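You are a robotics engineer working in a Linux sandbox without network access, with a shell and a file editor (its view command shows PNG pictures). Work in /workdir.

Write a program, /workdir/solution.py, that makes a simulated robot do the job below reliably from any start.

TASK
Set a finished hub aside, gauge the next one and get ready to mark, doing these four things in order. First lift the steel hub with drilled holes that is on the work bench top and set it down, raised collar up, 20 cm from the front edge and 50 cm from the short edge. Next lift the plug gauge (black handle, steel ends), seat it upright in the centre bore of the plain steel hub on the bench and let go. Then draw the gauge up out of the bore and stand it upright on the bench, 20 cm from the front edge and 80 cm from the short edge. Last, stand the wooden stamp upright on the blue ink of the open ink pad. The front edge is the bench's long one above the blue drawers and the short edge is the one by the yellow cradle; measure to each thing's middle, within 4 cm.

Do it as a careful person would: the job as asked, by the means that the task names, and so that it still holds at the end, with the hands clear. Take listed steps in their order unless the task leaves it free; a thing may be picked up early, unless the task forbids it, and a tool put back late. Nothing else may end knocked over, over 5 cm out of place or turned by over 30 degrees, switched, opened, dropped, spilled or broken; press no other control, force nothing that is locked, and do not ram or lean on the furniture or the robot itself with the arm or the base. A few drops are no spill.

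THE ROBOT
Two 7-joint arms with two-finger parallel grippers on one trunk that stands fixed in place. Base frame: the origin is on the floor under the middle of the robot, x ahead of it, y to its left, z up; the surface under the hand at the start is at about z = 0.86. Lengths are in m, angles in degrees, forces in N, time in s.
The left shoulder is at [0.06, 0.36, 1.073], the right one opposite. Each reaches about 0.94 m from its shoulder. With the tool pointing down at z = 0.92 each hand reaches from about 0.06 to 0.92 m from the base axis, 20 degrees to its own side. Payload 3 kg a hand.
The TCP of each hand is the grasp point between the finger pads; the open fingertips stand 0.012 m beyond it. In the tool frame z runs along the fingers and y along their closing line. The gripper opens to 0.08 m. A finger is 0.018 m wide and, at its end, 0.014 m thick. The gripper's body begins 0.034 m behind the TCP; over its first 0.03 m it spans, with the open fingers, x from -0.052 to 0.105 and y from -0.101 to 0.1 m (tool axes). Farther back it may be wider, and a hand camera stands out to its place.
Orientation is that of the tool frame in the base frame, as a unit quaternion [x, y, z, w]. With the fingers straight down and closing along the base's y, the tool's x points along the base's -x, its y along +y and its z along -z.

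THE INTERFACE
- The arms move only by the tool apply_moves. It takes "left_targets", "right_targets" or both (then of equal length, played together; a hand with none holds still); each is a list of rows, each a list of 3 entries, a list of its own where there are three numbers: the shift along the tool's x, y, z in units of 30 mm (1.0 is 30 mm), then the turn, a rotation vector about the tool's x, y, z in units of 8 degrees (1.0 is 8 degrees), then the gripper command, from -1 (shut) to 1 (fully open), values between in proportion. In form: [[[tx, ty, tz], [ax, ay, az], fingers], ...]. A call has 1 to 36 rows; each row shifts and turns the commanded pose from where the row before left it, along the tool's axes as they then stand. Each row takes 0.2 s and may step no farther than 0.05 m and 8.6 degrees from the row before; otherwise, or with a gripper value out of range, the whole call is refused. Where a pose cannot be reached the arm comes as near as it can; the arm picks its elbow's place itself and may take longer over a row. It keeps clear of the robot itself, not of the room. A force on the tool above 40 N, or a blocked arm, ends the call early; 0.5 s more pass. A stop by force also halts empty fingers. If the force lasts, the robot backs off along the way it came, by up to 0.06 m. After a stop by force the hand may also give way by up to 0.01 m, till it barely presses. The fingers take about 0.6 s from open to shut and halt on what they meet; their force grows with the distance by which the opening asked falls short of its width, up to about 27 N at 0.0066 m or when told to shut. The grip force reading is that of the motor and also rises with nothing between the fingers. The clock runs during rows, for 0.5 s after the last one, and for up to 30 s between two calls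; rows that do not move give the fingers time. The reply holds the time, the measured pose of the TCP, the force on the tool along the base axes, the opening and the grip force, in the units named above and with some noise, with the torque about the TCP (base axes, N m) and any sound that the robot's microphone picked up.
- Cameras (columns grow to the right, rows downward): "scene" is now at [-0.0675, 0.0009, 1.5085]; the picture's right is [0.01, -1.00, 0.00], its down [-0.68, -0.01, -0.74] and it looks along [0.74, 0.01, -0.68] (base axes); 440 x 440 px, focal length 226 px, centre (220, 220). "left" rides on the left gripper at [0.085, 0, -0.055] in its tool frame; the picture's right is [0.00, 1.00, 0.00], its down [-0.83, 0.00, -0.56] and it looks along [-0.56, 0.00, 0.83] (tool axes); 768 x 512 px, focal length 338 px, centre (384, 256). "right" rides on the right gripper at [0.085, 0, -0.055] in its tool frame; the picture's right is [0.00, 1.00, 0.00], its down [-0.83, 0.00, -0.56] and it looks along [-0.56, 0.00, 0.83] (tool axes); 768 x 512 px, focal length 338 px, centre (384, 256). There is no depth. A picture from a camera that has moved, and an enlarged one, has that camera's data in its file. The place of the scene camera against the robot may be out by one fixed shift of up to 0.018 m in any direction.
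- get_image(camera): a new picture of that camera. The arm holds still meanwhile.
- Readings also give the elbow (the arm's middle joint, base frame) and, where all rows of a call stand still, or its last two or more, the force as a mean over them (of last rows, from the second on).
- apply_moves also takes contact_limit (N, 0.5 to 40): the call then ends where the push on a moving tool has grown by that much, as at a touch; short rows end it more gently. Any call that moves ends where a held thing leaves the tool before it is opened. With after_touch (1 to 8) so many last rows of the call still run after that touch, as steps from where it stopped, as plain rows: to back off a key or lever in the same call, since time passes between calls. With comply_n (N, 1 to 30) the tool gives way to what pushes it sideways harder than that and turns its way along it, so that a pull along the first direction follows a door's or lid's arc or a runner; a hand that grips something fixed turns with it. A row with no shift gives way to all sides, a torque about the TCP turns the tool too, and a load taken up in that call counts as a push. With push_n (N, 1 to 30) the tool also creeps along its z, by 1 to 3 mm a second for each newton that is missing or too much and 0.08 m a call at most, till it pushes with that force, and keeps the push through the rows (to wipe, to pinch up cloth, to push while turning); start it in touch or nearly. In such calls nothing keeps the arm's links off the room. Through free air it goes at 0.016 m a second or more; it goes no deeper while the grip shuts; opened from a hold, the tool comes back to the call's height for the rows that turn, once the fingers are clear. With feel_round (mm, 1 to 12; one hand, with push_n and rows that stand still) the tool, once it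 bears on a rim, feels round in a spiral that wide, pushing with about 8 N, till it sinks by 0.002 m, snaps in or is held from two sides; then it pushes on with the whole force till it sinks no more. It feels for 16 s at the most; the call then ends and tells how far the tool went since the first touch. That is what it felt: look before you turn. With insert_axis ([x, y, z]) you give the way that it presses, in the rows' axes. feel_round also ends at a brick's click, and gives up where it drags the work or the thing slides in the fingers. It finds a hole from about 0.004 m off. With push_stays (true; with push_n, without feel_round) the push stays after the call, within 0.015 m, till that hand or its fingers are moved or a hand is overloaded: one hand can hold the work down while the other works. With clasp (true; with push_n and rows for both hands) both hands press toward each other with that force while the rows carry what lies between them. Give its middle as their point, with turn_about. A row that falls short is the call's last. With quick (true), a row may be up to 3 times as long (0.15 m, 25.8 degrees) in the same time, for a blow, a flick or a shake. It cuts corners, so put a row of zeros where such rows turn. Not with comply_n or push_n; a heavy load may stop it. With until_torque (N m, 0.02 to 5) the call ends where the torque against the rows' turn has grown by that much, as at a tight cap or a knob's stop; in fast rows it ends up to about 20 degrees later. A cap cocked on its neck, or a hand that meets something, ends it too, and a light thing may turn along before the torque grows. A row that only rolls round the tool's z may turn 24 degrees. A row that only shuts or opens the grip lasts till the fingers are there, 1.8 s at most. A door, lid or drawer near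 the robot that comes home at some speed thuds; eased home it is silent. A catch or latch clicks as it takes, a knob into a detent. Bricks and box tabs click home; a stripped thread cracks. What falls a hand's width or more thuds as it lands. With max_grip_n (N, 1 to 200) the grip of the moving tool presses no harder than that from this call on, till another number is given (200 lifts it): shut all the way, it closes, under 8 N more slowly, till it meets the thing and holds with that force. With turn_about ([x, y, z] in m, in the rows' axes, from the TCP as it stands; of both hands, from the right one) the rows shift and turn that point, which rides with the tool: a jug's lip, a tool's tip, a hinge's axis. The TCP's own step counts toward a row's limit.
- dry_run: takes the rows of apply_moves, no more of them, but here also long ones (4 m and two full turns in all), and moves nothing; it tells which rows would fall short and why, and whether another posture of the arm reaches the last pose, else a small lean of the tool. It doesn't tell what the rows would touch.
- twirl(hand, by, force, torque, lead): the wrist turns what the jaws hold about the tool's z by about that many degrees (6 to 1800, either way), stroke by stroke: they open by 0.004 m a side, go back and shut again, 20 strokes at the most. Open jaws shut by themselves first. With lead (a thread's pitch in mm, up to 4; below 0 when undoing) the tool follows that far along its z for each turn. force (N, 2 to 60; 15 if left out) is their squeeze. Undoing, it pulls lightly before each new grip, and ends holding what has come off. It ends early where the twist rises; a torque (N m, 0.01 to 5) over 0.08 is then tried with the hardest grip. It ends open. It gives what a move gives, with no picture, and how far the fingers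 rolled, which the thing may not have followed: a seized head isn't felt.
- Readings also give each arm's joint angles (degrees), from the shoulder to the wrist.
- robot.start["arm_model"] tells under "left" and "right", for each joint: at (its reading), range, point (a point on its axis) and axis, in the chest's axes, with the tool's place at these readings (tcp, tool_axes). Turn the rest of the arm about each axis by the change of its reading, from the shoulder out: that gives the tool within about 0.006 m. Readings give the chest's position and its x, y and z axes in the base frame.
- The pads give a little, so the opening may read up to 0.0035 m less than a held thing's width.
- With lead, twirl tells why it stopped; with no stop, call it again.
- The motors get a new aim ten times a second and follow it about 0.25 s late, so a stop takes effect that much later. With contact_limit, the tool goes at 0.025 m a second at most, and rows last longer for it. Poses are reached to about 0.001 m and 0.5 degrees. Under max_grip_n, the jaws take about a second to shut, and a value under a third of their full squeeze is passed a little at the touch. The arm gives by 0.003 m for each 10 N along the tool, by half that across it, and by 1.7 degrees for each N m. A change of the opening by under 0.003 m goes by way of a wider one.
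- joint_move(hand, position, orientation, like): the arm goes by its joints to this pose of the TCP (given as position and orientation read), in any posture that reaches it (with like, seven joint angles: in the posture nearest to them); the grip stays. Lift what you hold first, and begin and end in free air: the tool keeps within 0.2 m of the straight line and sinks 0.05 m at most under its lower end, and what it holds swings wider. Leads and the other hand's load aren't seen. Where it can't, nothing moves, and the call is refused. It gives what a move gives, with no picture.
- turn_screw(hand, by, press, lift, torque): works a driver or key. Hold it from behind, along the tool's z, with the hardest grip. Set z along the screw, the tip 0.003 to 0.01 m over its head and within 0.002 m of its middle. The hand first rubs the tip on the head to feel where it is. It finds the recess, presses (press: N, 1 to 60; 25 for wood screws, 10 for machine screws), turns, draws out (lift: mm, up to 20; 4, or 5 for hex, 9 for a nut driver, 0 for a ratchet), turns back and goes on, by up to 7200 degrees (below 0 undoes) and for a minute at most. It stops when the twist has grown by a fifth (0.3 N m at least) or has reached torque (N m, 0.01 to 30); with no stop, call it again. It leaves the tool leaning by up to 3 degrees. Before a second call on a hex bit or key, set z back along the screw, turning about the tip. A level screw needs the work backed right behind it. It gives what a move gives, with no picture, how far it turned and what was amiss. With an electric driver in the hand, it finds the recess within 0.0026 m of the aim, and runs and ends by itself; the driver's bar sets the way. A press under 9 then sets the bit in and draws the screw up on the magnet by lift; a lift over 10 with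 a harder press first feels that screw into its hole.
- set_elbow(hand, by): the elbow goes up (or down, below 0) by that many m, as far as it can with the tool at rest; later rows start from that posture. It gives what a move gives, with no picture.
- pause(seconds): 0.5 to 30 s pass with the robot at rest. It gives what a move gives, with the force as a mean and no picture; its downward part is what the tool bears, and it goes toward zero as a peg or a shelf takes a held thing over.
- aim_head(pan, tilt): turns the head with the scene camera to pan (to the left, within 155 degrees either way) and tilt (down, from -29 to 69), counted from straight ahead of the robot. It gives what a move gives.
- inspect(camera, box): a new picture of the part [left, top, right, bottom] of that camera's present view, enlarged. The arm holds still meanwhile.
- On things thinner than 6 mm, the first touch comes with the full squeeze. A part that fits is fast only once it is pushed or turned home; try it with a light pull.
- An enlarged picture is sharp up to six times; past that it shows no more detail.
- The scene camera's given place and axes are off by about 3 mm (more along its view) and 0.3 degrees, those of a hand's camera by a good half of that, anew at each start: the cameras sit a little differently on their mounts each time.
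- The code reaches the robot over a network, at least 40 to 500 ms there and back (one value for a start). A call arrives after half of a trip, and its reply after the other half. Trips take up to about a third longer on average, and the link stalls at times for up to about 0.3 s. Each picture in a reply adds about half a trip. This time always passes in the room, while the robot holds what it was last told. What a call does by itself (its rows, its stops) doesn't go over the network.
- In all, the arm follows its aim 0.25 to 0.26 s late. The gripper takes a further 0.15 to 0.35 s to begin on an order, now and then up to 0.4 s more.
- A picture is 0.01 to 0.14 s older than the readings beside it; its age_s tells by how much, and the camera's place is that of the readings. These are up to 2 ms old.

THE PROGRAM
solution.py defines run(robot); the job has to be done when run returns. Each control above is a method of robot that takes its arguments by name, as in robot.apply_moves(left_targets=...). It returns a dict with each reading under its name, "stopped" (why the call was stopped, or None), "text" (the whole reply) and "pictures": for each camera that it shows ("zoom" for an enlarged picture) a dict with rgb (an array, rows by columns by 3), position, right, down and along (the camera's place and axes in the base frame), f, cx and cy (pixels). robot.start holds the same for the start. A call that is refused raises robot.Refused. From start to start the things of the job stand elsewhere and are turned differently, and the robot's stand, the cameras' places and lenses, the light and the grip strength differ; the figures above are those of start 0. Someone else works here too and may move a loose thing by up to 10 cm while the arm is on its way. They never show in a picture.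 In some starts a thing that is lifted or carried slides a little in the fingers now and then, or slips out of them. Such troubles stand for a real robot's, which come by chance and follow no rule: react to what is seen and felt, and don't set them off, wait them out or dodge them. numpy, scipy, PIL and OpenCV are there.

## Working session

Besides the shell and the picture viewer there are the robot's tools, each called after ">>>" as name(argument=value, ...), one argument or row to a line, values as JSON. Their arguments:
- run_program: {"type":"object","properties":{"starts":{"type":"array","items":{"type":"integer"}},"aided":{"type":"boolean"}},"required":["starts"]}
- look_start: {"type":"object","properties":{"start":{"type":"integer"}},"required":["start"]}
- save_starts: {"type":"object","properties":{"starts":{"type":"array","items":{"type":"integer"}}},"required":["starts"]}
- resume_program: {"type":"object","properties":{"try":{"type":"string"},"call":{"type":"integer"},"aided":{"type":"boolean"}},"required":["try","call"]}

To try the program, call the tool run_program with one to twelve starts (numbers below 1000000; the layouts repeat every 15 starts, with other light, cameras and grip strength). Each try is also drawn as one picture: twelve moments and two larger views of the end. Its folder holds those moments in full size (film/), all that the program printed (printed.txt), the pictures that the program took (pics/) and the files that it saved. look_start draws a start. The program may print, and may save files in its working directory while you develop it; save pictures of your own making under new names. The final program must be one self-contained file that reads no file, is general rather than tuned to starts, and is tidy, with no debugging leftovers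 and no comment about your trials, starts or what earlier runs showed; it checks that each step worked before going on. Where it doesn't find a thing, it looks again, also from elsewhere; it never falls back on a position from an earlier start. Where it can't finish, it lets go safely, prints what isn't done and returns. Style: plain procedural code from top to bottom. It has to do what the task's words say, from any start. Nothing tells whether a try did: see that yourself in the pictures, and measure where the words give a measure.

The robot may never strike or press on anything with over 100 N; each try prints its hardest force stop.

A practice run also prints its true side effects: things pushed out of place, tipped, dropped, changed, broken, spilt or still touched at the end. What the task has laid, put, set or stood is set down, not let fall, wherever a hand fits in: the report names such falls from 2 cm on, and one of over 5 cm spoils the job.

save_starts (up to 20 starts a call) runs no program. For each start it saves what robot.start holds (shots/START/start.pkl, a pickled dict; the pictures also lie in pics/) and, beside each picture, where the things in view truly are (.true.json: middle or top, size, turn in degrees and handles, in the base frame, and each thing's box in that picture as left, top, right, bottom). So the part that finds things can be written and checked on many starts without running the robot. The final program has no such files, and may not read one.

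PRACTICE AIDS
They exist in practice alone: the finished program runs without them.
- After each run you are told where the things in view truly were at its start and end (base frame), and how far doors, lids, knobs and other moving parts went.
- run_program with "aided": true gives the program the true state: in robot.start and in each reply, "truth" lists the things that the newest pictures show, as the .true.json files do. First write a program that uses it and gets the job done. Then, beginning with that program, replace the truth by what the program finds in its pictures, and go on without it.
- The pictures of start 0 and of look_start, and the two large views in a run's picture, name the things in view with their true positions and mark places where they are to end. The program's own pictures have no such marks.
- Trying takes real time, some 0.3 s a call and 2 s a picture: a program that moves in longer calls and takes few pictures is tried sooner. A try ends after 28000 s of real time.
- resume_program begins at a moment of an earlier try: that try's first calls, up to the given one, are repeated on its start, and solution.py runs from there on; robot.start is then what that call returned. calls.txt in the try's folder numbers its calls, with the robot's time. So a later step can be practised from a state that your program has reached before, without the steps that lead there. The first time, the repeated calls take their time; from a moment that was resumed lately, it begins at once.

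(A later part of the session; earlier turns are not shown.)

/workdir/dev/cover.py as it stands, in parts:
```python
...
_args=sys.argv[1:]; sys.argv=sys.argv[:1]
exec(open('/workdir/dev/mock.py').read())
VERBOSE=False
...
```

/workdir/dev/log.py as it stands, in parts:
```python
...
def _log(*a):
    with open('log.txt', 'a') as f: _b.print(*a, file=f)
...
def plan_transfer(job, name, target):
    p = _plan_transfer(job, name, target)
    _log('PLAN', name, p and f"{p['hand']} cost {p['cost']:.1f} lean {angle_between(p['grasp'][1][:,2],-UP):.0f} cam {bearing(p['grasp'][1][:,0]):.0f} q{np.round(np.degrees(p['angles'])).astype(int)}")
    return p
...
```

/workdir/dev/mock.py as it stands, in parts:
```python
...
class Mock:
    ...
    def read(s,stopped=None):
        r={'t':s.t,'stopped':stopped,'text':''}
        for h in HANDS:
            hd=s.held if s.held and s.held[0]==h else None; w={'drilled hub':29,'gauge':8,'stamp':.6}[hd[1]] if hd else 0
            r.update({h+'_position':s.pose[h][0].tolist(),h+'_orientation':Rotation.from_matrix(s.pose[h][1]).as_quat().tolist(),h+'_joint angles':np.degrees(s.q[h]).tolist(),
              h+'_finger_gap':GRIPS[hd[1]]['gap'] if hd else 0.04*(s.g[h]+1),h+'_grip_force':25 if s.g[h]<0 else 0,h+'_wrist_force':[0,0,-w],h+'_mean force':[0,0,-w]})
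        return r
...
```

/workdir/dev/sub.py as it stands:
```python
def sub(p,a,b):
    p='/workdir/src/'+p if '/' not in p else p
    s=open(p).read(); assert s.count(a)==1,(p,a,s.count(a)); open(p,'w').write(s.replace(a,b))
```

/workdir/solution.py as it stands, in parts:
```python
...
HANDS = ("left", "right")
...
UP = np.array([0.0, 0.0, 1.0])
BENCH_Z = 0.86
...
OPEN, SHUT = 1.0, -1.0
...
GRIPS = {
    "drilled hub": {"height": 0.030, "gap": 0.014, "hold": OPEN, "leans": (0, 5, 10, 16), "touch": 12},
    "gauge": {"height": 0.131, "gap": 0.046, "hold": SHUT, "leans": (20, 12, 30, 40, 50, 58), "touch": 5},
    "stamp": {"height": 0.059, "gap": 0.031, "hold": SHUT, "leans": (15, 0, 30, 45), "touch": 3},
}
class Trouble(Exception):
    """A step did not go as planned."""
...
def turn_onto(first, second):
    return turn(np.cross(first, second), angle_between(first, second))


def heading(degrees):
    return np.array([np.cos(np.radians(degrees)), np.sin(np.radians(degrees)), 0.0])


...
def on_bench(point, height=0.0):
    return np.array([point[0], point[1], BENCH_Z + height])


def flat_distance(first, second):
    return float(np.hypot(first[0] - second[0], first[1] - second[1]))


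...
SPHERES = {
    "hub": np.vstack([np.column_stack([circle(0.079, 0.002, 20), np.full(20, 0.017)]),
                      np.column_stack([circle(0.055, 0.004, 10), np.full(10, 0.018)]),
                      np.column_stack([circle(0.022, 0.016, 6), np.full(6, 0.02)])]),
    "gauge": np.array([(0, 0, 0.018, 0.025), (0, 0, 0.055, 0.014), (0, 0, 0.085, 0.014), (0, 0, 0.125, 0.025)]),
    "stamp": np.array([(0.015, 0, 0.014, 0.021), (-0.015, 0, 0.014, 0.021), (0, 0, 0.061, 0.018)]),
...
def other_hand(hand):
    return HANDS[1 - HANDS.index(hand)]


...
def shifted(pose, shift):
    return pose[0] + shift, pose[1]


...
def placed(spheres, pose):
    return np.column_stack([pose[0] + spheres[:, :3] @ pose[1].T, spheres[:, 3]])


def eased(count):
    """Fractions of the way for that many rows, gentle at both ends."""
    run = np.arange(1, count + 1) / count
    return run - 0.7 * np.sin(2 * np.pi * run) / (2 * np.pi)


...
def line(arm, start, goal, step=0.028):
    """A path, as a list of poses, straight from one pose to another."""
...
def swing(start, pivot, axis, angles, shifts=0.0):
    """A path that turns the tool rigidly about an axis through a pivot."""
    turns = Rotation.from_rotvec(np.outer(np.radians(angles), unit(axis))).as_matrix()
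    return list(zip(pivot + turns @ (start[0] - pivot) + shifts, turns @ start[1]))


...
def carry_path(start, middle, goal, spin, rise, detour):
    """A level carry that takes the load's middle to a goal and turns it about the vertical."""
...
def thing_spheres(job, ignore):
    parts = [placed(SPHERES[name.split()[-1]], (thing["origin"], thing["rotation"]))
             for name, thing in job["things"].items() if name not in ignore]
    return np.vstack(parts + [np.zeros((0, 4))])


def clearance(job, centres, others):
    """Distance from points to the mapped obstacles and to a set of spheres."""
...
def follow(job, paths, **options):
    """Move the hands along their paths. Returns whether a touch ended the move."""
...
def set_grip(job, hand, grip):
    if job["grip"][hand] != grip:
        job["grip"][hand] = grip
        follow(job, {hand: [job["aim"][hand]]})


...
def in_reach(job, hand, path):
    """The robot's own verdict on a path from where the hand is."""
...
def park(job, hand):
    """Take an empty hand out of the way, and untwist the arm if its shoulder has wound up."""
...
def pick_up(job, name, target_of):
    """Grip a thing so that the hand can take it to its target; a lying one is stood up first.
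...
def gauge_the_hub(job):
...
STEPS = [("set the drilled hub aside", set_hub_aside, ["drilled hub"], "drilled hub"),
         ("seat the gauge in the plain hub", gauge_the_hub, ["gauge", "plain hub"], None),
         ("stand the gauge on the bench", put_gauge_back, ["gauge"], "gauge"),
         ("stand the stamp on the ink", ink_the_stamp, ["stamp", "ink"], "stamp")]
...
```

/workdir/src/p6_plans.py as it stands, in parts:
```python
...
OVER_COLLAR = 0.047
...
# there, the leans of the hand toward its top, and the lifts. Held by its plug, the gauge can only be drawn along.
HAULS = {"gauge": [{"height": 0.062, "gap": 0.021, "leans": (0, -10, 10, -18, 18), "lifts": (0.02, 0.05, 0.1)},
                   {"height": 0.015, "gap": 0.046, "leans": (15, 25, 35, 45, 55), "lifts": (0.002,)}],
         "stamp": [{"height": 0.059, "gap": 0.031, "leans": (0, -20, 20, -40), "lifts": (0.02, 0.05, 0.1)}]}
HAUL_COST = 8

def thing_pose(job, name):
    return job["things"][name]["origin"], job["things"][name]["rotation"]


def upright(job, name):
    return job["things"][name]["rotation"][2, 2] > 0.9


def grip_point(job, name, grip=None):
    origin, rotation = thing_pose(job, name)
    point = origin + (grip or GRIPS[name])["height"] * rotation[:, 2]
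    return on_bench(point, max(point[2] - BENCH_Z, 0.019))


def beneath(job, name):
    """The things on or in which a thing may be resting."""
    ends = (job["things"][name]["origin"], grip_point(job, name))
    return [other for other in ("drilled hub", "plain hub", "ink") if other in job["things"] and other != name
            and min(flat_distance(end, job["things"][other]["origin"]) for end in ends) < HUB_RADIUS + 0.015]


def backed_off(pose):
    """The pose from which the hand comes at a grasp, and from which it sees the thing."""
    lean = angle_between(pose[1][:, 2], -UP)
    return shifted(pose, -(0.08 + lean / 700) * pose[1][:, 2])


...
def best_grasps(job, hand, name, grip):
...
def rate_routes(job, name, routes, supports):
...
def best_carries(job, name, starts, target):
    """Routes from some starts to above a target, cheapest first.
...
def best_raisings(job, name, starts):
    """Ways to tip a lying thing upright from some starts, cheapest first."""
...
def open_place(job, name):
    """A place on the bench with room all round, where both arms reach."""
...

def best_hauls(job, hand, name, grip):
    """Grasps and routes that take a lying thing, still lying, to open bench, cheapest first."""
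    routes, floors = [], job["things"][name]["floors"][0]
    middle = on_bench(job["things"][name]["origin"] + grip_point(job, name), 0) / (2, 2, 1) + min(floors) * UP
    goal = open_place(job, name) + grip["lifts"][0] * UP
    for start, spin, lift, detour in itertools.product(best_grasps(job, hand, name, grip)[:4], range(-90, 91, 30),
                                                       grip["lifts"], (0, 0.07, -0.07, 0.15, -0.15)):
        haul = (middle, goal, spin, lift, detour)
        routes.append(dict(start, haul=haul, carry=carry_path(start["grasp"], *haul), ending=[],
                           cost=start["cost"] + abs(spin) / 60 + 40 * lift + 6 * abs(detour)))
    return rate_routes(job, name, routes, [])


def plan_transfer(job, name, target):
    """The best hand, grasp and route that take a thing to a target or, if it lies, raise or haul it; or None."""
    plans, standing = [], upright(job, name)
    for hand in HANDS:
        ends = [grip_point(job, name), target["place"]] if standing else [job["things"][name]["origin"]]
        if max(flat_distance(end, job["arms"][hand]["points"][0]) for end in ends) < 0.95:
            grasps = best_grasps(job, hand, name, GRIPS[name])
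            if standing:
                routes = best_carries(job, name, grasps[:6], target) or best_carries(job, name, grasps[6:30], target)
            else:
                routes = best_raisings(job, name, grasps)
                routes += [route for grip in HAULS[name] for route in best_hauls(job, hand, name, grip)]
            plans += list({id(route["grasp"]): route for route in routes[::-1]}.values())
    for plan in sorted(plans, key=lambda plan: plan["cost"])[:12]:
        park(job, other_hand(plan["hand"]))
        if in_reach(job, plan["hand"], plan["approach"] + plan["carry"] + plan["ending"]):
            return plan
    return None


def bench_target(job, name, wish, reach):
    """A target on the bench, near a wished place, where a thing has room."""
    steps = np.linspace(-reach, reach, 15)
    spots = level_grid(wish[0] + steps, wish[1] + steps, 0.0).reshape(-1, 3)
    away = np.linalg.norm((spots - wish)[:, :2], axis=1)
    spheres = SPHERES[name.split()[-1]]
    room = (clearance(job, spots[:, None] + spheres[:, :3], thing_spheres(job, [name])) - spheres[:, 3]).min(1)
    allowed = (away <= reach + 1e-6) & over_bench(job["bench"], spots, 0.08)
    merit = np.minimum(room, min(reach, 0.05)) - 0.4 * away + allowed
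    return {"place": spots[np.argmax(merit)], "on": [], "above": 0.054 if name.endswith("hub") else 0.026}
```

```bash
cd /workdir && cat > /tmp/edit2.py <<'EOF'
import sys; sys.path.insert(0,'/workdir/dev')
from sub import sub
f='p6_plans.py'
s=open('/workdir/src/'+f).read()
a=s.index('def best_hauls'); b=s.index('def bench_target')
s=s[:a]+'''def best_hauls(job, hand, name, grip):
    """Grasps and routes that take a lying thing, still lying, to open bench, cheapest first."""
    routes, floors = [], job["things"][name]["floors"][0]
    supports = beneath(job, name) if max(floors) else []
    lifts = [lift for lift in grip["lifts"] if lift > OVER_COLLAR or not supports]
    middle = on_bench((job["things"][name]["origin"] + grip_point(job, name)) / 2, min(floors))
    goal = open_place(job, name) + grip["lifts"][0] * UP
    for start, spin, lift, detour in itertools.product(best_grasps(job, hand, name, grip)[:4], range(-90, 91, 30),
                                                       lifts, (0, 0.07, -0.07, 0.15, -0.15)):
        haul = (middle, goal, spin, lift, detour)
        routes.append(dict(start, haul=haul, carry=carry_path(start["grasp"], *haul), ending=[],
                           cost=start["cost"] + abs(spin) / 60 + 40 * lift + 6 * abs(detour)))
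    return rate_routes(job, name, routes, supports)


def routes_for(job, hand, name, target):
    """A hand's ways to take a thing to a target or, if it lies, to raise or haul it; those of each grip by cost."""
    if not upright(job, name):
        hauls = [route for grip in HAULS[name] for route in best_hauls(job, hand, name, grip)]
        return best_raisings(job, name, best_grasps(job, hand, name, GRIPS[name])) + hauls
    if max(flat_distance(end, job["arms"][hand]["points"][0]) for end in (grip_point(job, name), target["place"])) > 0.95:
        return []
    grasps = best_grasps(job, hand, name, GRIPS[name])
    return best_carries(job, name, grasps[:6], target) or best_carries(job, name, grasps[6:30], target)


def plan_transfer(job, name, target):
    """The best hand, grasp and route for a thing that the robot finds to be in reach, or None."""
    plans = {id(route["grasp"]): route for hand in HANDS for route in routes_for(job, hand, name, target)[::-1]}
    for plan in sorted(plans.values(), key=lambda plan: plan["cost"])[:12]:
        park(job, other_hand(plan["hand"]))
        if in_reach(job, plan["hand"], plan["approach"] + plan["carry"] + plan["ending"]):
            return plan
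    return None


'''+s[b:]
open('/workdir/src/'+f,'w').write(s)
sub(f,'''    if max(flat_distance(end, job["arms"][hand]["points"][0]) for end in (grip_point(job, name), target["place"])) > 0.95:
''','''    shoulder = job["arms"][hand]["points"][0]
    if max(flat_distance(end, shoulder) for end in (grip_point(job, name), target["place"])) > 0.95:
''')
sub(f,'''    origin, rotation = thing_pose(job, name)
    point = origin + (grip or GRIPS[name])["height"] * rotation[:, 2]
    return on_bench(point, max(point[2] - BENCH_Z, 0.019))
''','''    """Where the TCP grips a thing: on its axis, but high enough for the fingertips to stay clear."""
    (origin, rotation), grip = thing_pose(job, name), grip or GRIPS[name]
    point = origin + grip["height"] * rotation[:, 2]
    return on_bench(point, max(point[2] - BENCH_Z, grip.get("lowest", 0.019)))
''')
sub(f,'''HAULS = {"gauge": [{"height": 0.062, "gap": 0.021, "leans": (0, -10, 10, -18, 18), "lifts": (0.02, 0.05, 0.1)},
                   {"height": 0.015, "gap": 0.046, "leans": (15, 25, 35, 45, 55), "lifts": (0.002,)}],
         "stamp": [{"height": 0.059, "gap": 0.031, "leans": (0, -20, 20, -40), "lifts": (0.02, 0.05, 0.1)}]}
''','''LIFTS = (0.02, 0.05, 0.1)
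HAULS = {"gauge": [{"height": 0.062, "gap": 0.021, "leans": (0, -10, 10, -18, 18), "lifts": LIFTS, "lowest": 0.028},
                   {"height": 0.015, "gap": 0.046, "leans": (15, 25, 35, 45, 55), "lifts": (0.002,)}],
         "stamp": [{"height": 0.059, "gap": 0.031, "leans": (0, -20, 20, -40), "lifts": LIFTS}]}
''')
EOF
python /tmp/edit2.py && dev/build.sh && awk 'length>120' src/*.py; cat > dev/topple.py <<'EOF'

# ---- dev: topple the gauge (or stamp) where it stands, in a direction that leaves no room for raising
_TOPPLE = 'gauge'; _DIRS = None
_real_step = {s[0]: s[1] for s in STEPS}
def _topple(job, name):
    rng = np.random.default_rng(int(_time.time() * 1000) % 100000)
    keep = dict(job['things'][name]); ways = []
    for way in rng.permutation(np.arange(-100, 101, 20)):
        ax = heading(way)
        pose = (on_bench(keep['origin'] + 0.03 * ax, 0.0229), turn_onto(UP, ax))
        sp = placed(SPHERES['gauge'], pose)
        if (clearance(job, sp[:, :3], thing_spheres(job, [name])) - sp[:, 3]).min() > 0.012: ways.append(way)
    way = ways[0] if ways else 180
    hand = pick_up(job, name, lambda: {'place': keep['origin'], 'on': [], 'above': 0.01})
    _log('SAY While testing: topple', name, 'toward', way)
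    edge = keep['origin'] + 0.021 * heading(way)
    follow(job, {hand: swing(shifted(job['aim'][hand], 0.001 * UP), edge, np.cross(UP, heading(way)), eased(8) * 25)})
    job['held'] = None; set_grip(job, hand, OPEN)
    follow(job, {hand: line(job['arms'][hand], job['aim'][hand], shifted(backed_off(job['aim'][hand]), 0.04 * UP))})
    job['things'][name] = keep
_todo = [1]
def _first(job):
    if _todo:
        _todo.pop(); _topple(job, 'gauge'); raise Trouble('toppled for the test')
    gauge_the_hub(job)
STEPS[1] = (STEPS[1][0], _first, *STEPS[1][2:])
EOF
python - <<'EOF'
import sys; sys.path.insert(0,'/workdir/dev')
from sub import sub
sub('/workdir/dev/log.py','''q{np.round(np.degrees(p['angles'])).astype(int)}")''','''q{np.round(np.degrees(p['angles'])).astype(int)} {'HAUL %s %s' % (p['grip']['height'], np.round(p['haul'][2:], 3)) if 'haul' in p else ''}")''')
EOF
dev/build.sh; cat dev/topple.py >> solution.py; export OMP_NUM_THREADS=1 OPENBLAS_NUM_THREADS=1; time (echo 0 14 | xargs -P 2 -n 1 python dev/cover.py gauge 24 | sort -n)
```

```text
1888 solution.py
1888 solution.py
0 none 0 high 7 shift 13 of 24 49s 
14 none 3 high 4 shift 18 of 24 39s (0.85,-0.02 -89) (0.95,0.08 36) (0.91,0.10 60)
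real	0m49.767s
user	1m22.224s
sys	0m6.561s
```

>>> run_program(
  starts=[0,1,9,12,14],
  aided=true,
)

```text
start 0: the program ran to its end; ended at 687 s after 275 calls; force stops 0; side effects: none; picture: runs/058_start0/film.png
truly, at the start (base frame, m): drilled steel hub middle [0.75, 0.333, 0.877], turned 69.0 degrees; work bench top [0.69, -0.25, 0.86], turned -90.0 degrees; bore plug gauge middle [0.824, 0.102, 0.93], turned 59.0 degrees; hub bore top [0.653, -0.084, 0.86], turned 131.0 degrees; rubber stamp middle [0.468, -0.107, 0.899], turned 14.0 degrees; ink pad top [0.493, -0.527, 0.874], turned -48.0 degrees; plain steel hub middle [0.653, -0.084, 0.877], turned 171.0 degrees; ink pad middle [0.52, -0.503, 0.868], turned -48.0 degrees; left bench drawer middle [0.441, 0.25, 0.731], slid to 0.0 (shut 0.0, open 0.34); small spray bottle trigger middle [0.911, 0.02, 1.04], turned to -0.0 degrees (shut 0.0, open 20.0)
truly, at the end (base frame, m): drilled steel hub middle [0.472, 0.321, 0.877], turned 66.0 degrees; work bench top [0.69, -0.25, 0.86], turned -90.0 degrees; bore plug gauge middle [0.472, 0.02, 0.93], turned 4.0 degrees; hub bore top [0.653, -0.084, 0.86], turned 131.0 degrees; rubber stamp middle [0.493, -0.529, 0.913], turned 132.0 degrees; ink pad top [0.493, -0.527, 0.874], turned -48.0 degrees; ink pad middle [0.52, -0.503, 0.868], turned -48.0 degrees; feeder index button middle [0.675, -0.645, 0.93], slid to -0.0 (shut 0.0, open 0.004)
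truly, parts that move: left bench drawer slides from 0 (shut) to 340 (open) mm: 0 at the start, 0 to 0 on the way, 0 at the end; small spray bottle trigger turns from 0 (shut) to 20 (open) degrees: -0 at the start, -0 to -0 on the way, -0 at the end; feeder index button slides from 0 (shut) to 4 (open) mm: -0 at the start, -0 to -0 on the way, -0 at the end; right bench drawer slides from 0 (shut) to 340 (open) mm: 0 at the start, 0 to 0 on the way, 0 at the end; mark button slides from 0 (shut) to 4 (open) mm: -0 at the start, -0 to -0 on the way, -0 at the end; fixture clamp switch turns from 0 (shut) to 90 (open) degrees: 0 at the start, 0 to 0 on the way, 0 at the end; main switch turns from 0 (shut) to 90 (open) degrees: 90 at the start, 90 to 90 on the way, 90 at the end
Trying to seat the gauge in the plain hub: toppled for the test
Trying to seat the gauge in the plain hub: no clear way to move the gauge
Trying to seat the gauge in the plain hub: no clear way to move the gauge
Trying to seat the gauge in the plain hub: no clear way to move the gauge
Trying to seat the gauge in the plain hub: the gauge is not seen in the fingers
Trying to stand the stamp on the ink: the stamp is not in the fingers
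All four steps are done.

start 1: the program ran to its end; ended at 414 s after 174 calls; force stops 0; side effects: none; picture: runs/058_start1/film.png
truly, at the start (base frame, m): drilled steel hub middle [0.736, 0.253, 0.877], turned -172.0 degrees; work bench top [0.79, -0.3, 0.86], turned -90.0 degrees; bore plug gauge middle [0.786, 0.044, 0.93], turned -93.0 degrees; hub bore top [0.753, -0.224, 0.86], turned 64.0 degrees; rubber stamp middle [0.555, -0.226, 0.899], turned 116.0 degrees; ink pad top [0.496, -0.422, 0.874], turned -21.0 degrees; ink pad middle [0.509, -0.388, 0.868], turned -21.0 degrees; plain steel hub middle [0.753, -0.224, 0.877], turned 104.0 degrees; left bench drawer middle [0.541, 0.2, 0.731], slid to 0.0 (shut 0.0, open 0.34)
truly, at the end (base frame, m): drilled steel hub middle [0.57, 0.27, 0.877], turned -171.0 degrees; work bench top [0.79, -0.3, 0.86], turned -90.0 degrees; bore plug gauge middle [0.569, -0.03, 0.93], turned -95.0 degrees; hub bore top [0.753, -0.224, 0.86], turned 64.0 degrees; rubber stamp middle [0.495, -0.422, 0.913], turned 161.0 degrees; ink pad top [0.496, -0.422, 0.874], turned -21.0 degrees; ink pad middle [0.509, -0.388, 0.868], turned -21.0 degrees
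truly, parts that move: left bench drawer slides from 0 (shut) to 340 (open) mm: 0 at the start, 0 to 0 on the way, 0 at the end; small spray bottle trigger turns from 0 (shut) to 20 (open) degrees: -0 at the start, -0 to -0 on the way, -0 at the end; right bench drawer slides from 0 (shut) to 340 (open) mm: 0 at the start, 0 to 0 on the way, 0 at the end
Trying to seat the gauge in the plain hub: a hand fell short of its pose
While setting down: no clear way to carry the gauge
While drawing back: a hand fell short of its pose
Trying to stand the stamp on the ink: the stamp is not in the fingers
All four steps are done.

start 9: the program ran to its end; ended at 477 s after 177 calls; force stops 0; side effects: none; picture: runs/058_start9/film.png
truly, at the start (base frame, m): drilled steel hub middle [0.818, 0.273, 0.877], turned -33.0 degrees; work bench top [0.79, -0.2, 0.86], turned -90.0 degrees; bore plug gauge middle [0.74, 0.038, 0.93], turned 148.0 degrees; hub bore top [0.873, -0.152, 0.86], turned 51.0 degrees; rubber stamp middle [0.635, -0.248, 0.899], turned 106.0 degrees; ink pad top [0.506, -0.234, 0.874], turned 106.0 degrees; ink pad middle [0.471, -0.244, 0.868], turned 106.0 degrees; plain steel hub middle [0.873, -0.152, 0.877], turned 91.0 degrees; left bench drawer middle [0.541, 0.3, 0.731], slid to 0.0 (shut 0.0, open 0.34); right bench drawer middle [0.541, -0.42, 0.731], slid to 0.0 (shut 0.0, open 0.34); feeder index button middle [0.775, -0.595, 0.93], slid to -0.0 (shut 0.0, open 0.004)
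truly, at the end (base frame, m): drilled steel hub middle [0.571, 0.368, 0.877], turned -32.0 degrees; work bench top [0.79, -0.2, 0.86], turned -90.0 degrees; bore plug gauge middle [0.57, 0.069, 0.93], turned 142.0 degrees; hub bore top [0.873, -0.152, 0.86], turned 51.0 degrees; rubber stamp middle [0.505, -0.233, 0.913], turned 106.0 degrees; ink pad top [0.506, -0.234, 0.874], turned 106.0 degrees
truly, parts that move: left bench drawer slides from 0 (shut) to 340 (open) mm: 0 at the start, 0 to 0 on the way, 0 at the end; right bench drawer slides from 0 (shut) to 340 (open) mm: 0 at the start, 0 to 0 on the way, 0 at the end; feeder index button slides from 0 (shut) to 4 (open) mm: -0 at the start, -0 to -0 on the way, -0 at the end; small spray bottle trigger turns from 0 (shut) to 20 (open) degrees: -0 at the start, -0 to -0 on the way, -0 at the end; mark button slides from 0 (shut) to 4 (open) mm: -0 at the start, -0 to -0 on the way, -0 at the end
Trying to seat the gauge in the plain hub: a hand fell short of its pose
All four steps are done.

start 12: the program ran to its end; ended at 491 s after 214 calls; force stops 0; side effects: none; picture: runs/058_start12/film.png
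truly, at the start (base frame, m): drilled steel hub middle [0.724, 0.408, 0.877], turned -34.0 degrees; work bench top [0.74, -0.3, 0.86], turned -90.0 degrees; bore plug gauge middle [0.796, 0.166, 0.93], turned 68.0 degrees; hub bore top [0.783, -0.012, 0.86], turned 62.0 degrees; rubber stamp middle [0.402, -0.105, 0.899], turned -79.0 degrees; ink pad top [0.571, -0.404, 0.874], turned 18.0 degrees; ink pad middle [0.56, -0.369, 0.868], turned 18.0 degrees
truly, at the end (base frame, m): drilled steel hub middle [0.521, 0.268, 0.877], turned -34.0 degrees; work bench top [0.74, -0.3, 0.86], turned -90.0 degrees; bore plug gauge middle [0.519, -0.033, 0.93], turned -129.0 degrees; hub bore top [0.783, -0.012, 0.86], turned 62.0 degrees; rubber stamp middle [0.571, -0.403, 0.913], turned -160.0 degrees; ink pad top [0.571, -0.404, 0.874], turned 18.0 degrees
truly, parts that move: left bench drawer slides from 0 (shut) to 340 (open) mm: 0 at the start, 0 to 0 on the way, 0 at the end; small spray bottle trigger turns from 0 (shut) to 20 (open) degrees: -0 at the start, -0 to -0 on the way, -0 at the end; right bench drawer slides from 0 (shut) to 340 (open) mm: 0 at the start, 0 to 0 on the way, 0 at the end; feeder index button slides from 0 (shut) to 4 (open) mm: -0 at the start, -0 to -0 on the way, -0 at the end; mark button slides from 0 (shut) to 4 (open) mm: -0 at the start, -0 to -0 on the way, -0 at the end
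Trying to seat the gauge in the plain hub: toppled for the test
Trying to stand the gauge on the bench: the gauge is not in the fingers
All four steps are done.

start 14: the program ran to its end; ended at 383 s after 158 calls; force stops 0; side effects: none; picture: runs/058_start14/film.png
truly, at the start (base frame, m): drilled steel hub middle [0.645, 0.223, 0.877], turned -58.0 degrees; work bench top [0.79, -0.25, 0.86], turned -90.0 degrees; bore plug gauge middle [0.875, 0.076, 0.93], turned -148.0 degrees; hub bore top [0.711, -0.24, 0.86], turned -93.0 degrees; rubber stamp middle [0.513, -0.12, 0.899], turned 54.0 degrees; ink pad top [0.469, -0.401, 0.874], turned 56.0 degrees; ink pad middle [0.439, -0.381, 0.868], turned 56.0 degrees; plain steel hub middle [0.711, -0.24, 0.877], turned -53.0 degrees; left bench drawer middle [0.541, 0.25, 0.731], slid to 0.0 (shut 0.0, open 0.34); right bench drawer middle [0.541, -0.47, 0.731], slid to 0.0 (shut 0.0, open 0.34)
truly, at the end (base frame, m): drilled steel hub middle [0.572, 0.319, 0.877], turned -58.0 degrees; work bench top [0.79, -0.25, 0.86], turned -90.0 degrees; bore plug gauge middle [0.57, 0.02, 0.93], turned -151.0 degrees; hub bore top [0.711, -0.24, 0.86], turned -93.0 degrees; rubber stamp middle [0.472, -0.404, 0.913], turned 56.0 degrees; ink pad top [0.469, -0.401, 0.874], turned 56.0 degrees; ink pad middle [0.439, -0.381, 0.868], turned 56.0 degrees
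truly, parts that move: left bench drawer slides from 0 (shut) to 340 (open) mm: 0 at the start, 0 to 0 on the way, 0 at the end; right bench drawer slides from 0 (shut) to 340 (open) mm: 0 at the start, 0 to 0 on the way, 0 at the end; small spray bottle trigger turns from 0 (shut) to 20 (open) degrees: -0 at the start, -0 to -0 on the way, -0 at the end; feeder index button slides from 0 (shut) to 4 (open) mm: -0 at the start, -0 to -0 on the way, -0 at the end; mark button slides from 0 (shut) to 4 (open) mm: -0 at the start, -0 to -0 on the way, -0 at the end
Trying to seat the gauge in the plain hub: a hand fell short of its pose
While setting down: no clear way to carry the gauge
All four steps are done.
```

```bash
cd /workdir && for s in 0 12; do echo "=== $s"; awk '/While testing/{f=1} f' runs/058_start$s/log.txt | awk '/BORE/{exit} 1' | cut -c1-210; done
```

```text
=== 0
SAY While testing: topple gauge toward -100
   #44 t=119.4 l n=8  [815.1  45.1 987.4] F[-0.3  1.4  0.1] gap 45.8 N27  
   #45 t=120.6 l n=1  [814.7  43.7 988.9] F[-0.1 -0.2 -0.8] gap 80.3 N0  
   #46 t=122.4 l n=6  [ 766.2    9.  1134.5] F[-0.1  0.7 -0.5] gap 80.3 N0  
SAY Trying to seat the gauge in the plain hub: toppled for the test
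   #47 t=128.3 l n=26  [ 381.7  561.  1249. ] F[0.1 0.1 1. ] gap 80.3 N0  
      TRUTH bore plug gauge ([0.824, 0.102, 0.93], 59.0, 0) -> ([0.809, 0.01, 0.883], -10.0, 90)
SURVEY {'drilled hub': ([0.472, 0.321], 1.0, 0.48), 'plain hub': ([0.656, -0.083], 1.0, 0.4), 'gauge': ([0.825, 0.077], 0.0, np.float64(1.29)), 'stamp': ([0.47, -0.108], 1.0, 1.01), 'ink': ([0.492, -0.525], 1.0
PLAN gauge None
SAY Trying to seat the gauge in the plain hub: no clear way to move the gauge
   #63 t=175.2 l n=13  [ 383.3  560.7 1249.2] F[ 0.1 -1.3 -0.1] gap 80.3 N0  
   #64 t=178.5 r n=13  [ 379.5 -560.1 1249.4] F[ 0.4 -0.4  1.1] gap 79.8 N0  
SURVEY {'drilled hub': ([0.473, 0.32], 1.0, 0.53), 'plain hub': ([0.653, -0.085], 1.0, 0.49), 'gauge': ([0.824, 0.078], 0.0, np.float64(1.28)), 'stamp': ([0.469, -0.107], 1.0, 1.0), 'ink': ([0.492, -0.53], 1.0,
PLAN gauge None
SAY Trying to seat the gauge in the plain hub: no clear way to move the gauge
   #80 t=218.5 l n=11  [ 382.1  559.2 1248.3] F[0.4 1.2 0.2] gap 80.3 N0  
   #81 t=222.9 r n=19  [ 381.7 -559.7 1249.2] F[-0.9 -0.4  0.6] gap 79.8 N0  
SURVEY {'drilled hub': ([0.474, 0.321], 1.0, 0.49), 'plain hub': ([0.653, -0.084], 1.0, 0.45), 'gauge': ([0.825, 0.078], 0.0, np.float64(1.3)), 'stamp': ([0.469, -0.108], 1.0, 1.0), 'ink': ([0.495, -0.528], 1.0
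PLAN gauge None
SAY Trying to seat the gauge in the plain hub: no clear way to move the gauge
   #97 t=261.9 l n=12  [ 382.3  561.1 1249.6] F[-0.7  0.1  0.4] gap 80.3 N0  
   #98 t=265.8 r n=16  [ 379.7 -557.7 1249.4] F[ 0.  -0.5  0. ] gap 79.8 N0  
SURVEY {'drilled hub': ([0.473, 0.321], 1.0, 0.47), 'plain hub': ([0.656, -0.083], 1.0, 0.39), 'gauge': ([0.828, 0.076], 0.0, np.float64(1.29)), 'stamp': ([0.47, -0.108], 1.0, 1.0), 'ink': ([0.493, -0.525], 1.0
   #114 t=310.7 l n=13  [ 382.1  560.7 1249.1] F[ 1.3  0.6 -0.5] gap 80.3 N0  
PLAN gauge right cost 30.1 lean 18 cam -104 q[ 21  69   7  39   9  61 -56] HAUL 0.062 [ 0.    0.02 -0.15]
   #116 t=317.5 r n=30  [803.9 -14.4 989.2] F[-0.8  0.3 -0.3] gap 79.8 N0  
  SEE v56 gauge [0.8216 0.0793 0.8829] moved 7.1 score 1.41 err [12.6 69.3]
   #118 t=319.5 r n=5  [807.8   5.2 934. ] F[ 0.3 -0.7  0.2] gap 79.8 N0  
  SEE v57 gauge [0.8208 0.0795 0.8829] moved 0.8 score 1.21 err [11.8 69.5]
   #120 t=322.9 r n=9 8 [810.5  17.6 887.6] F[-1.   1.3  0. ] gap 79.8 N0  
   #121 t=324.3 r n=1  [810.5  17.6 887.7] F[0.5 0.2 0.2] gap 21.5 N27  
   #122 t=332.1 r n=36  [430.7  65.7 909. ] F[ 0.  -0.5 -8.1] gap 21.4 N27  
   #123 t=333.0 r n=1  [430.5  65.7 908.8] F[-0.   0.1 -8. ] gap 21.4 N27  
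   #124 t=336.9 r n=28 5 [430.1  65.6 887.5] F[ 0.2 -0.8 -4.5] gap 21.4 N27 TOUCH17 
   #125 t=338.5 r n=1  [429.9  65.3 887.4] F[-0.1  0.  -1. ] gap 79.5 N0  
   #126 t=339.6 r n=2  [429.9  65.2 887.3] F[ 0.2  0.1 -0.3] gap 79.5 N0  
   #127 t=342.9 r n=13  [ 421.8   34.3 1004.2] F[-0.7 -0.7  0. ] gap 79.5 N0  
      TRUTH bore plug gauge ([0.809, 0.01, 0.883], -10.0, 90) -> ([0.429, 0.058, 0.883], -14.0, 90)
  SEE v58 gauge [0.4455 0.1265 0.8829] moved 0.3 score 1.41 err [16.5 68.5]
   #129 t=352.0 r n=29  [ 380.1 -560.3 1248.2] F[0.6 0.5 0.4] gap 79.5 N0  
PLAN gauge left cost 2.4 lean 5 cam 76 q[ 42  12   4 134  -8  37 -51] 
   #131 t=359.1 l n=32  [411.   -7.9 969.8] F[ 0.2 -0.3  0. ] gap 80.3 N0  
  SEE v59 gauge [0.4454 0.128  0.8829] moved 1.5 score 1.25 err [16.4 70. ]
   #133 t=361.2 l n=5  [414.   -2.9 921.4] F[ 0.6  0.3 -0.2] gap 80.3 N0  
  SEE v60 gauge [0.4459 0.1274 0.8829] moved 0.8 score 1.23 err [16.9 69.4]
   #135 t=364.2 l n=8 8 [414.   -0.5 883.8] F[-0.1  0.   0.2] gap 80.3 N0  
   #136 t=365.9 l n=1  [414.   -0.6 883.8] F[-0.2  0.2 -0. ] gap 45.9 N27  
   #137 t=373.1 l n=33  [ 462.7  145.1 1005.1] F[-0.6 -0.1 -8.1] gap 45.9 N27  
      TRUTH bore plug gauge ([0.429, 0.058, 0.883], -14.0, 90) -> ([0.451, 0.134, 0.946], 23.0, 14)
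SAY Trying to seat the gauge in the plain hub: the gauge is not seen in the fingers
   #140 t=376.7 l n=9  [ 463.3  144.8 1019. ] F[-0.1  0.  -7.8] gap 45.9 N27  
   #141 t=377.7 l n=2  [ 463.3  144.8 1019. ] F[-0.2 -0.1 -7.5] gap 45.9 N27  
   #142 t=379.2 l n=4 5 [ 462.3  144.8 1010.4] F[-0.1 -0.1 -7.7] gap 45.9 N27  
   #143 t=384.2 l n=34 5 [462.4 145.3 991.7] F[-0.2 -1.8 -5.3] gap 45.9 N27 TOUCH22 
   #144 t=385.5 l n=1  [462.4 145.3 991.8] F[ 0. -0. -1.] gap 79.9 N0  
   #145 t=386.5 l n=2  [462.3 145.3 991.7] F[ 0.1  0.1 -0.2] gap 79.9 N0  
      dry: WAYOUT left gauge [109.  53.  64.] lean 86 share 0.6
   #146 t=390.2 l n=15  [ 572.3  198.1 1056.8] F[ 0.  -0.4 -0.3] gap 79.9 N0  
   #147 t=398.0 l n=36  [ 429.2  466.7 1225.9] F[-0.1 -0.2 -0.7] gap 79.9 N0  
   #148 t=402.2 l n=18  [ 381.1  558.9 1251.4] F[ 0.6  0.9 -0.2] gap 79.9 N0  
      TRUTH bore plug gauge ([0.451, 0.134, 0.946], 23.0, 14) -> ([0.433, 0.131, 0.93], 4.0, 0)
SURVEY {'drilled hub': ([0.473, 0.321], 1.0, 0.52), 'plain hub': ([0.653, -0.084], 1.0, 0.5), 'gauge': ([0.435, 0.13], 1.0, np.float64(1.46)), 'stamp': ([0.47, -0.107], 1.0, 1.0), 'ink': ([0.492, -0.53], 1.0, 0
   #164 t=440.6 l n=11  [ 382.2  558.  1252.8] F[ 0.4  0.2 -0.5] gap 79.9 N0  
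PLAN gauge right cost 0.0 lean 20 cam -127 q[ 17  12  36 125 -15  26  10] 
PLAN gauge right cost 0.0 lean 20 cam -127 q[ 17  12  36 125 -15  26  10] 
   #167 t=448.2 r n=20  [ 409.6  101.6 1091.7] F[-0.9 -0.6  0.4] gap 79.5 N0  
  SEE v72 gauge [0.4338 0.1316 0.86  ] moved 1.5 score 1.50 err [0.8 0.6]
   #169 t=450.2 r n=5  [ 425.3  118.4 1037.2] F[-0.2 -0.1 -0.6] gap 79.5 N0  
  SEE v73 gauge [0.4339 0.1316 0.86  ] moved 0.2 score 1.18 err [0.9 0.6]
   #171 t=453.7 r n=10 8 [433.  131.3 990.8] F[ 0.  -1.4  1. ] gap 79.5 N0  
   #172 t=455.6 r n=1  [433.4 131.  990.9] F[ 0.2 -0.2  0.2] gap 46.0 N27  
   #173 t=457.6 r n=7  [ 432.6  130.9 1036.4] F[ 0.2 -0.4 -7.6] gap 46.0 N27  
   #175 t=461.1 r n=12  [ 581.2  -17.9 1037.8] F[-0.1  0.2 -7.5] gap 46.0 N27  
   #176 t=462.9 r n=6  [ 580.3  -69.2 1037.6] F[ 0.5 -0.7 -8.4] gap 46.0 N27  
      TRUTH bore plug gauge ([0.433, 0.131, 0.93], 4.0, 0) -> ([0.58, -0.069, 0.977], 4.0, 0)
  HELD v74 gauge shift [-0.4  0.1  0.2] tilt 0.2 err [ 0.3  1.  -0.1] ([0.58, -0.069, 0.977], 4.0, 0)
  SEE v74 plain hub [ 0.6521 -0.0841  0.86  ] moved 1.0 score 0.29 err [-0.9 -0.1]
=== 12
SAY While testing: topple gauge toward 100
   #44 t=111.1 l n=8  [784.9 221.1 988.1] F[ 0.4 -0.9  0.6] gap 46.1 N33  
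   #45 t=112.3 l n=1  [785.1 222.1 989.2] F[-0.1  0.1 -1. ] gap 79.9 N0  
   #46 t=114.0 l n=6  [ 731.5  284.5 1135.4] F[0.7 1.4 0.1] gap 79.9 N0  
SAY Trying to seat the gauge in the plain hub: toppled for the test
   #47 t=118.5 l n=19  [ 377.4  558.  1249.9] F[ 0.4 -0.4 -0.1] gap 79.9 N0  
      TRUTH bore plug gauge ([0.796, 0.166, 0.93], 68.0, 0) -> ([0.755, 0.248, 0.883], 21.0, 90)
SURVEY {'drilled hub': ([0.52, 0.268], 1.0, 0.46), 'plain hub': ([0.784, -0.012], 1.0, 0.39), 'gauge': ([0.781, 0.183], 0.0, np.float64(1.21)), 'stamp': ([0.402, -0.105], 1.0, 1.01), 'ink': ([0.571, -0.405], 1.
   #63 t=159.1 r n=13  [ 380.7 -560.9 1250.4] F[ 0.2  0.  -1.1] gap 79.9 N0  
PLAN gauge left cost 1.7 lean 25 cam 112 q[-29  37  33 107   8  33 -78] 
   #65 t=165.4 l n=28  [713.  348.6 988.5] F[ 0.7  0.1 -0.5] gap 79.9 N0  
  SEE v26 gauge [0.7799 0.1849 0.8829] moved 2.1 score 1.42 err [ 24.9 -63.1]
   #67 t=167.5 l n=6  [723.6 325.7 929.2] F[ 0.7  0.3 -0.7] gap 79.9 N0  
  SEE v27 gauge [0.7818 0.1837 0.8829] moved 2.2 score 1.38 err [ 26.8 -64.3]
   #69 t=171.0 l n=10 8 [732.8 306.4 883.7] F[-0.2  0.1 -0.9] gap 79.9 N0  
   #70 t=172.7 l n=1  [732.8 306.4 883.7] F[-0.4 -0.4 -0.1] gap 46.1 N33  
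   #71 t=180.4 l n=36  [ 769.8  167.8 1004.2] F[ 0.1  0.1 -7.9] gap 46.1 N32  
   #72 t=181.2 l n=1  [ 768.9  167.  1004.1] F[ 0.3 -0.6 -8.2] gap 46.1 N33  
      TRUTH bore plug gauge ([0.755, 0.248, 0.883], 21.0, 90) -> ([0.776, 0.177, 0.943], -9.0, 11)
  HELD v28 gauge shift [-0.2 -0.2 -3.2] tilt 0.3 err [-8.1 -8.6 -4.1] ([0.776, 0.177, 0.943], -9.0, 11)
   #75 t=183.6 l n=5  [ 768.7  167.3 1021.9] F[-0.2  0.1 -7.7] gap 46.1 N32  
   #76 t=184.5 l n=2  [ 768.7  167.3 1021.7] F[-0.2 -0.  -7.9] gap 46.1 N33  
   #77 t=185.9 l n=4 5 [ 768.1  166.9 1012.6] F[ 0.2  0.  -8. ] gap 46.1 N32  
   #78 t=191.0 l n=34 5 [768.  166.1 994.2] F[ 0.1 -0.2 -3.1] gap 46.1 N33 TOUCH22 
   #79 t=192.3 l n=1  [767.9 166.1 994.3] F[-0.  -0.2 -0.8] gap 80.3 N0  
   #80 t=193.3 l n=2  [767.9 166.1 994.2] F[-0.   0.  -0.1] gap 80.3 N0  
   #81 t=197.8 l n=19  [ 672.9   43.3 1081.8] F[0.3 0.7 0.4] gap 80.3 N0  
      TRUTH bore plug gauge ([0.776, 0.177, 0.943], -9.0, 11) -> ([0.784, 0.187, 0.93], -9.0, 0)
  SEE v29 gauge [0.7816 0.1875 0.86  ] moved 26.2 score 1.47 err [-2.4  0.5]
PLAN gauge left cost 0.0 lean 20 cam 167 q[10 29  4 96 -3 35  2] 
   #84 t=208.7 l n=36  [ 739.6  192.6 1150.1] F[0.4 0.1 1.1] gap 80.3 N0  
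   #85 t=210.7 l n=7  [ 746.4  196.1 1092.9] F[0.7 0.4 0.7] gap 80.3 N0  
  SEE v30 gauge [0.7829 0.1859 0.86  ] moved 2.0 score 1.66 err [-1.1 -1.1]
   #87 t=212.6 l n=5  [ 766.3  188.4 1036.7] F[ 0.3 -1.1 -0.8] gap 80.3 N0  
  SEE v31 gauge [0.7836 0.1866 0.86  ] moved 1.0 score 1.33 err [-0.4 -0.4]
   #89 t=216.0 l n=10 8 [783.4 187.7 990.5] F[ 0.5 -0.2  0.7] gap 80.3 N0  
   #90 t=217.7 l n=1  [783.2 187.7 990.8] F[ 0.1 -0.2  0. ] gap 46.0 N33  
   #91 t=219.7 l n=7  [ 783.4  188.5 1037.6] F[ 0.  -0.1 -7. ] gap 46.0 N32  
   #93 t=222.0 l n=7  [ 781.8   90.  1037.9] F[ 0.6  0.2 -6.7] gap 46.0 N32  
   #94 t=223.4 l n=4  [ 771.3   61.4 1036.9] F[-0.1  0.5 -7.9] gap 46.0 N33  
      TRUTH bore plug gauge ([0.784, 0.187, 0.93], -9.0, 0) -> ([0.772, 0.061, 0.976], -9.0, 0)
  HELD v32 gauge shift [ 0.4 -0.9 -0.1] tilt 0.2 err [-0.2 -0.5  0.1] ([0.772, 0.061, 0.976], -9.0, 0)
  SEE v32 plain hub [ 0.7813 -0.0118  0.86  ] moved 2.7 score 0.39 err [-1.7  0.2]
```

```bash
cd /workdir && grep -H -A1 -E "TRUTH bore.*, 90\) -> .*, [0-9]+\)$" runs/0{4,5}*/log.txt | grep -E "TRUTH bore.*0\.9[4-9][0-9]*\], [-0-9.]+, [0-9]+\)$|HELD|SAY" | sed 's/.*runs.//; s/log.txt//; s/TRUTH bore plug gauge.*->//; s/err.*//' | cut -c1-120 | paste - - | cut -c1-200 | tail -40; for s in 1 9 14; do echo "=== $s"; awk '/While testing/{f=1} f' runs/058_start$s/log.txt | awk '/BORE/{exit} 1' | cut -c1-170 | head -14; done
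```

```text
053_start13/:       ([0.625, -0.034, 0.944], 163.0, 12)	053_start13/-  HELD v30 gauge shift [28.4 15.2  1.3] tilt 13.0 
053_start4/:       ([0.606, -0.163, 0.944], -148.0, 7)	053_start4/-  HELD v47 gauge shift [-0.  -0.1 -1. ] tilt 0.3 
055_start3/:       ([0.668, 0.019, 0.942], -131.0, 7)	055_start3/-  HELD v33 gauge shift [  6.4 -13.7   0.7] tilt 5.7 
056_start12/:       ([0.649, -0.033, 0.943], -53.0, 9)	056_start12/-  HELD v57 gauge shift [ 7.5 19.3  0.6] tilt 7.9 
056_start2/:       ([0.464, -0.015, 0.943], 161.0, 8)	056_start2/-  HELD v80 gauge shift [-38.3  -9.4  -0.9] tilt 15.7 
058_start0/:       ([0.451, 0.134, 0.946], 23.0, 14)	058_start0/-SAY Trying to seat the gauge in the plain hub: the gauge is not seen in the fingers
058_start12/:       ([0.776, 0.177, 0.943], -9.0, 11)	058_start12/-  HELD v28 gauge shift [-0.2 -0.2 -3.2] tilt 0.3 
058_start12/:       ([0.66, -0.031, 0.942], -129.0, 10)	058_start12/-  HELD v49 gauge shift [ 9.  20.1  0.4] tilt 9.1 
058_start9/:       ([0.545, 0.001, 0.941], 141.0, 12)	058_start9/-  HELD v31 gauge shift [ 8.7  2.4 -3.9] tilt 4.0 
=== 1
SAY While testing: topple gauge toward -60
      dry: REACH ['left hand out of reach, approached as far as the arm can: row 5 (row 5: the arm is stretched; short by 0.005 m and 2.0 degrees)']
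   #44 t=120.8 l n=8  [805.   12.1 994.1] F[1.7 1.6 3.5] gap 45.4 N21  
SAY Trying to seat the gauge in the plain hub: a hand fell short of its pose
SAY While setting down: no clear way to carry the gauge
   #45 t=122.3 l n=36 5 [803.8  12.3 994.3] F[0.3 0.5 0.5] gap 45.5 N21 TOUCH3 
   #46 t=123.5 l n=1  [803.7  12.3 994.3] F[0.1 0.3 0.5] gap 79.9 N0  
   #47 t=124.5 l n=2  [803.7  12.3 994.3] F[ 0.   0.1 -0. ] gap 79.9 N0  
      dry: REACH ['left hand out of reach, approached as far as the arm can: row 6 (row 6: the arm is stretched; short by 0.008 m and 0.0 degrees)']
   #48 t=126.4 l n=13  [ 793.8    8.3 1040.8] F[-0.3 -1.1  0.8] gap 79.9 N0  
SAY While drawing back: a hand fell short of its pose
   #49 t=132.8 l n=29  [ 381.4  562.1 1251.1] F[-0.2  0.1  0.5] gap 79.9 N0  
SURVEY {'drilled hub': ([0.57, 0.271], 1.0, 0.44), 'plain hub': ([0.748, -0.221], 1.0, 0.45), 'gauge': ([0.785, 0.045], 1.0, np.float64(1.49)), 'stamp': ([0.554, -0.225],
   #65 t=181.7 l n=13  [ 381.7  562.5 1249.8] F[ 0.   0.3 -0.6] gap 79.9 N0  
=== 9
SAY While testing: topple gauge toward 20
   #44 t=132.3 l n=8  [793.5  59.5 988.3] F[-0.9  0.5  0.4] gap 46.2 N41  
   #45 t=134.0 l n=1  [794.9  59.3 988.4] F[-0.7  0.2 -0. ] gap 80.1 N0  
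      dry: REACH ['left hand out of reach, approached as far as the arm can: row 3 (row 3: the arm is stretched; short by 0.019 m and 0.0 degrees)']
   #46 t=135.8 l n=6  [ 797.3   71.3 1040.2] F[0.8 0.  0. ] gap 80.1 N0  
SAY Trying to seat the gauge in the plain hub: a hand fell short of its pose
   #47 t=142.2 l n=28  [ 381.2  560.7 1248.7] F[ 0.4  0.  -0.6] gap 80.1 N0  
      TRUTH bore plug gauge ([0.74, 0.038, 0.93], 148.0, 0) -> ([0.827, 0.067, 0.883], 108.0, 90)
SURVEY {'drilled hub': ([0.572, 0.369], 1.0, 0.46), 'plain hub': ([0.868, -0.152], 1.0, 0.4), 'gauge': ([0.764, 0.048], 0.0, np.float64(1.21)), 'stamp': ([0.635, -0.248],
   #63 t=189.1 r n=13  [ 381.4 -558.9 1250.3] F[ 0.9 -0.1 -0.3] gap 79.8 N0  
PLAN gauge left cost 9.6 lean 15 cam 16 q[   8   52   23   74  -37   50 -120] HAUL 0.015 [0.    0.002 0.   ]
   #65 t=197.8 l n=36  [ 695.1   71.6 1150.5] F[-1.  -0.4 -0.2] gap 80.1 N0  
   #66 t=200.5 l n=9  [752.6  43.4 979.9] F[ 1.1 -0.3 -0.6] gap 80.1 N0  
  SEE v26 gauge [0.7617 0.0489 0.8829] moved 3.0 score 1.21 err [-65.3 -18.1]
=== 14
SAY While testing: topple gauge toward -80
      dry: REACH ['left hand out of reach, approached as far as the arm can: row 5 (row 5: the arm is stretched; short by 0.011 m and 4.0 degrees)']
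   #44 t=119.8 l n=8  [879.1  46.9 992.5] F[ 0.1  1.1 -3.4] gap 45.9 N34  
SAY Trying to seat the gauge in the plain hub: a hand fell short of its pose
SAY While setting down: no clear way to carry the gauge
   #45 t=123.0 l n=36 5 [878.8  46.7 992.5] F[ 0.3 -0.4  1.1] gap 45.7 N35 TOUCH11 
   #46 t=124.2 l n=1  [878.6  47.2 992.6] F[0.1 0.7 0.5] gap 80.2 N0  
   #47 t=125.3 l n=2  [878.5  47.2 992.6] F[0.1 0.8 0.1] gap 80.2 N1  
   #48 t=129.1 l n=15  [ 827.7   43.7 1112.8] F[ 0.6 -0.6  0.1] gap 80.1 N0  
   #49 t=135.2 l n=27  [ 383.5  560.6 1254.9] F[0.  0.1 0.2] gap 80.1 N0  
SURVEY {'drilled hub': ([0.569, 0.319], 1.0, 0.42), 'plain hub': ([0.709, -0.237], 1.0, 0.47), 'gauge': ([0.874, 0.077], 1.0, np.float64(1.45)), 'stamp': ([0.512, -0.119]
   #65 t=181.5 r n=13  [ 380.3 -561.2 1248.4] F[ 0.2 -0.4 -0.5] gap 80.0 N0  
PLAN gauge left cost 1.5 lean 30 cam 146 q[ 15  52   5  61   7  38 -22] 
PLAN gauge left cost 1.5 lean 30 cam 146 q[ 15  52   5  61   7  38 -22] 
```

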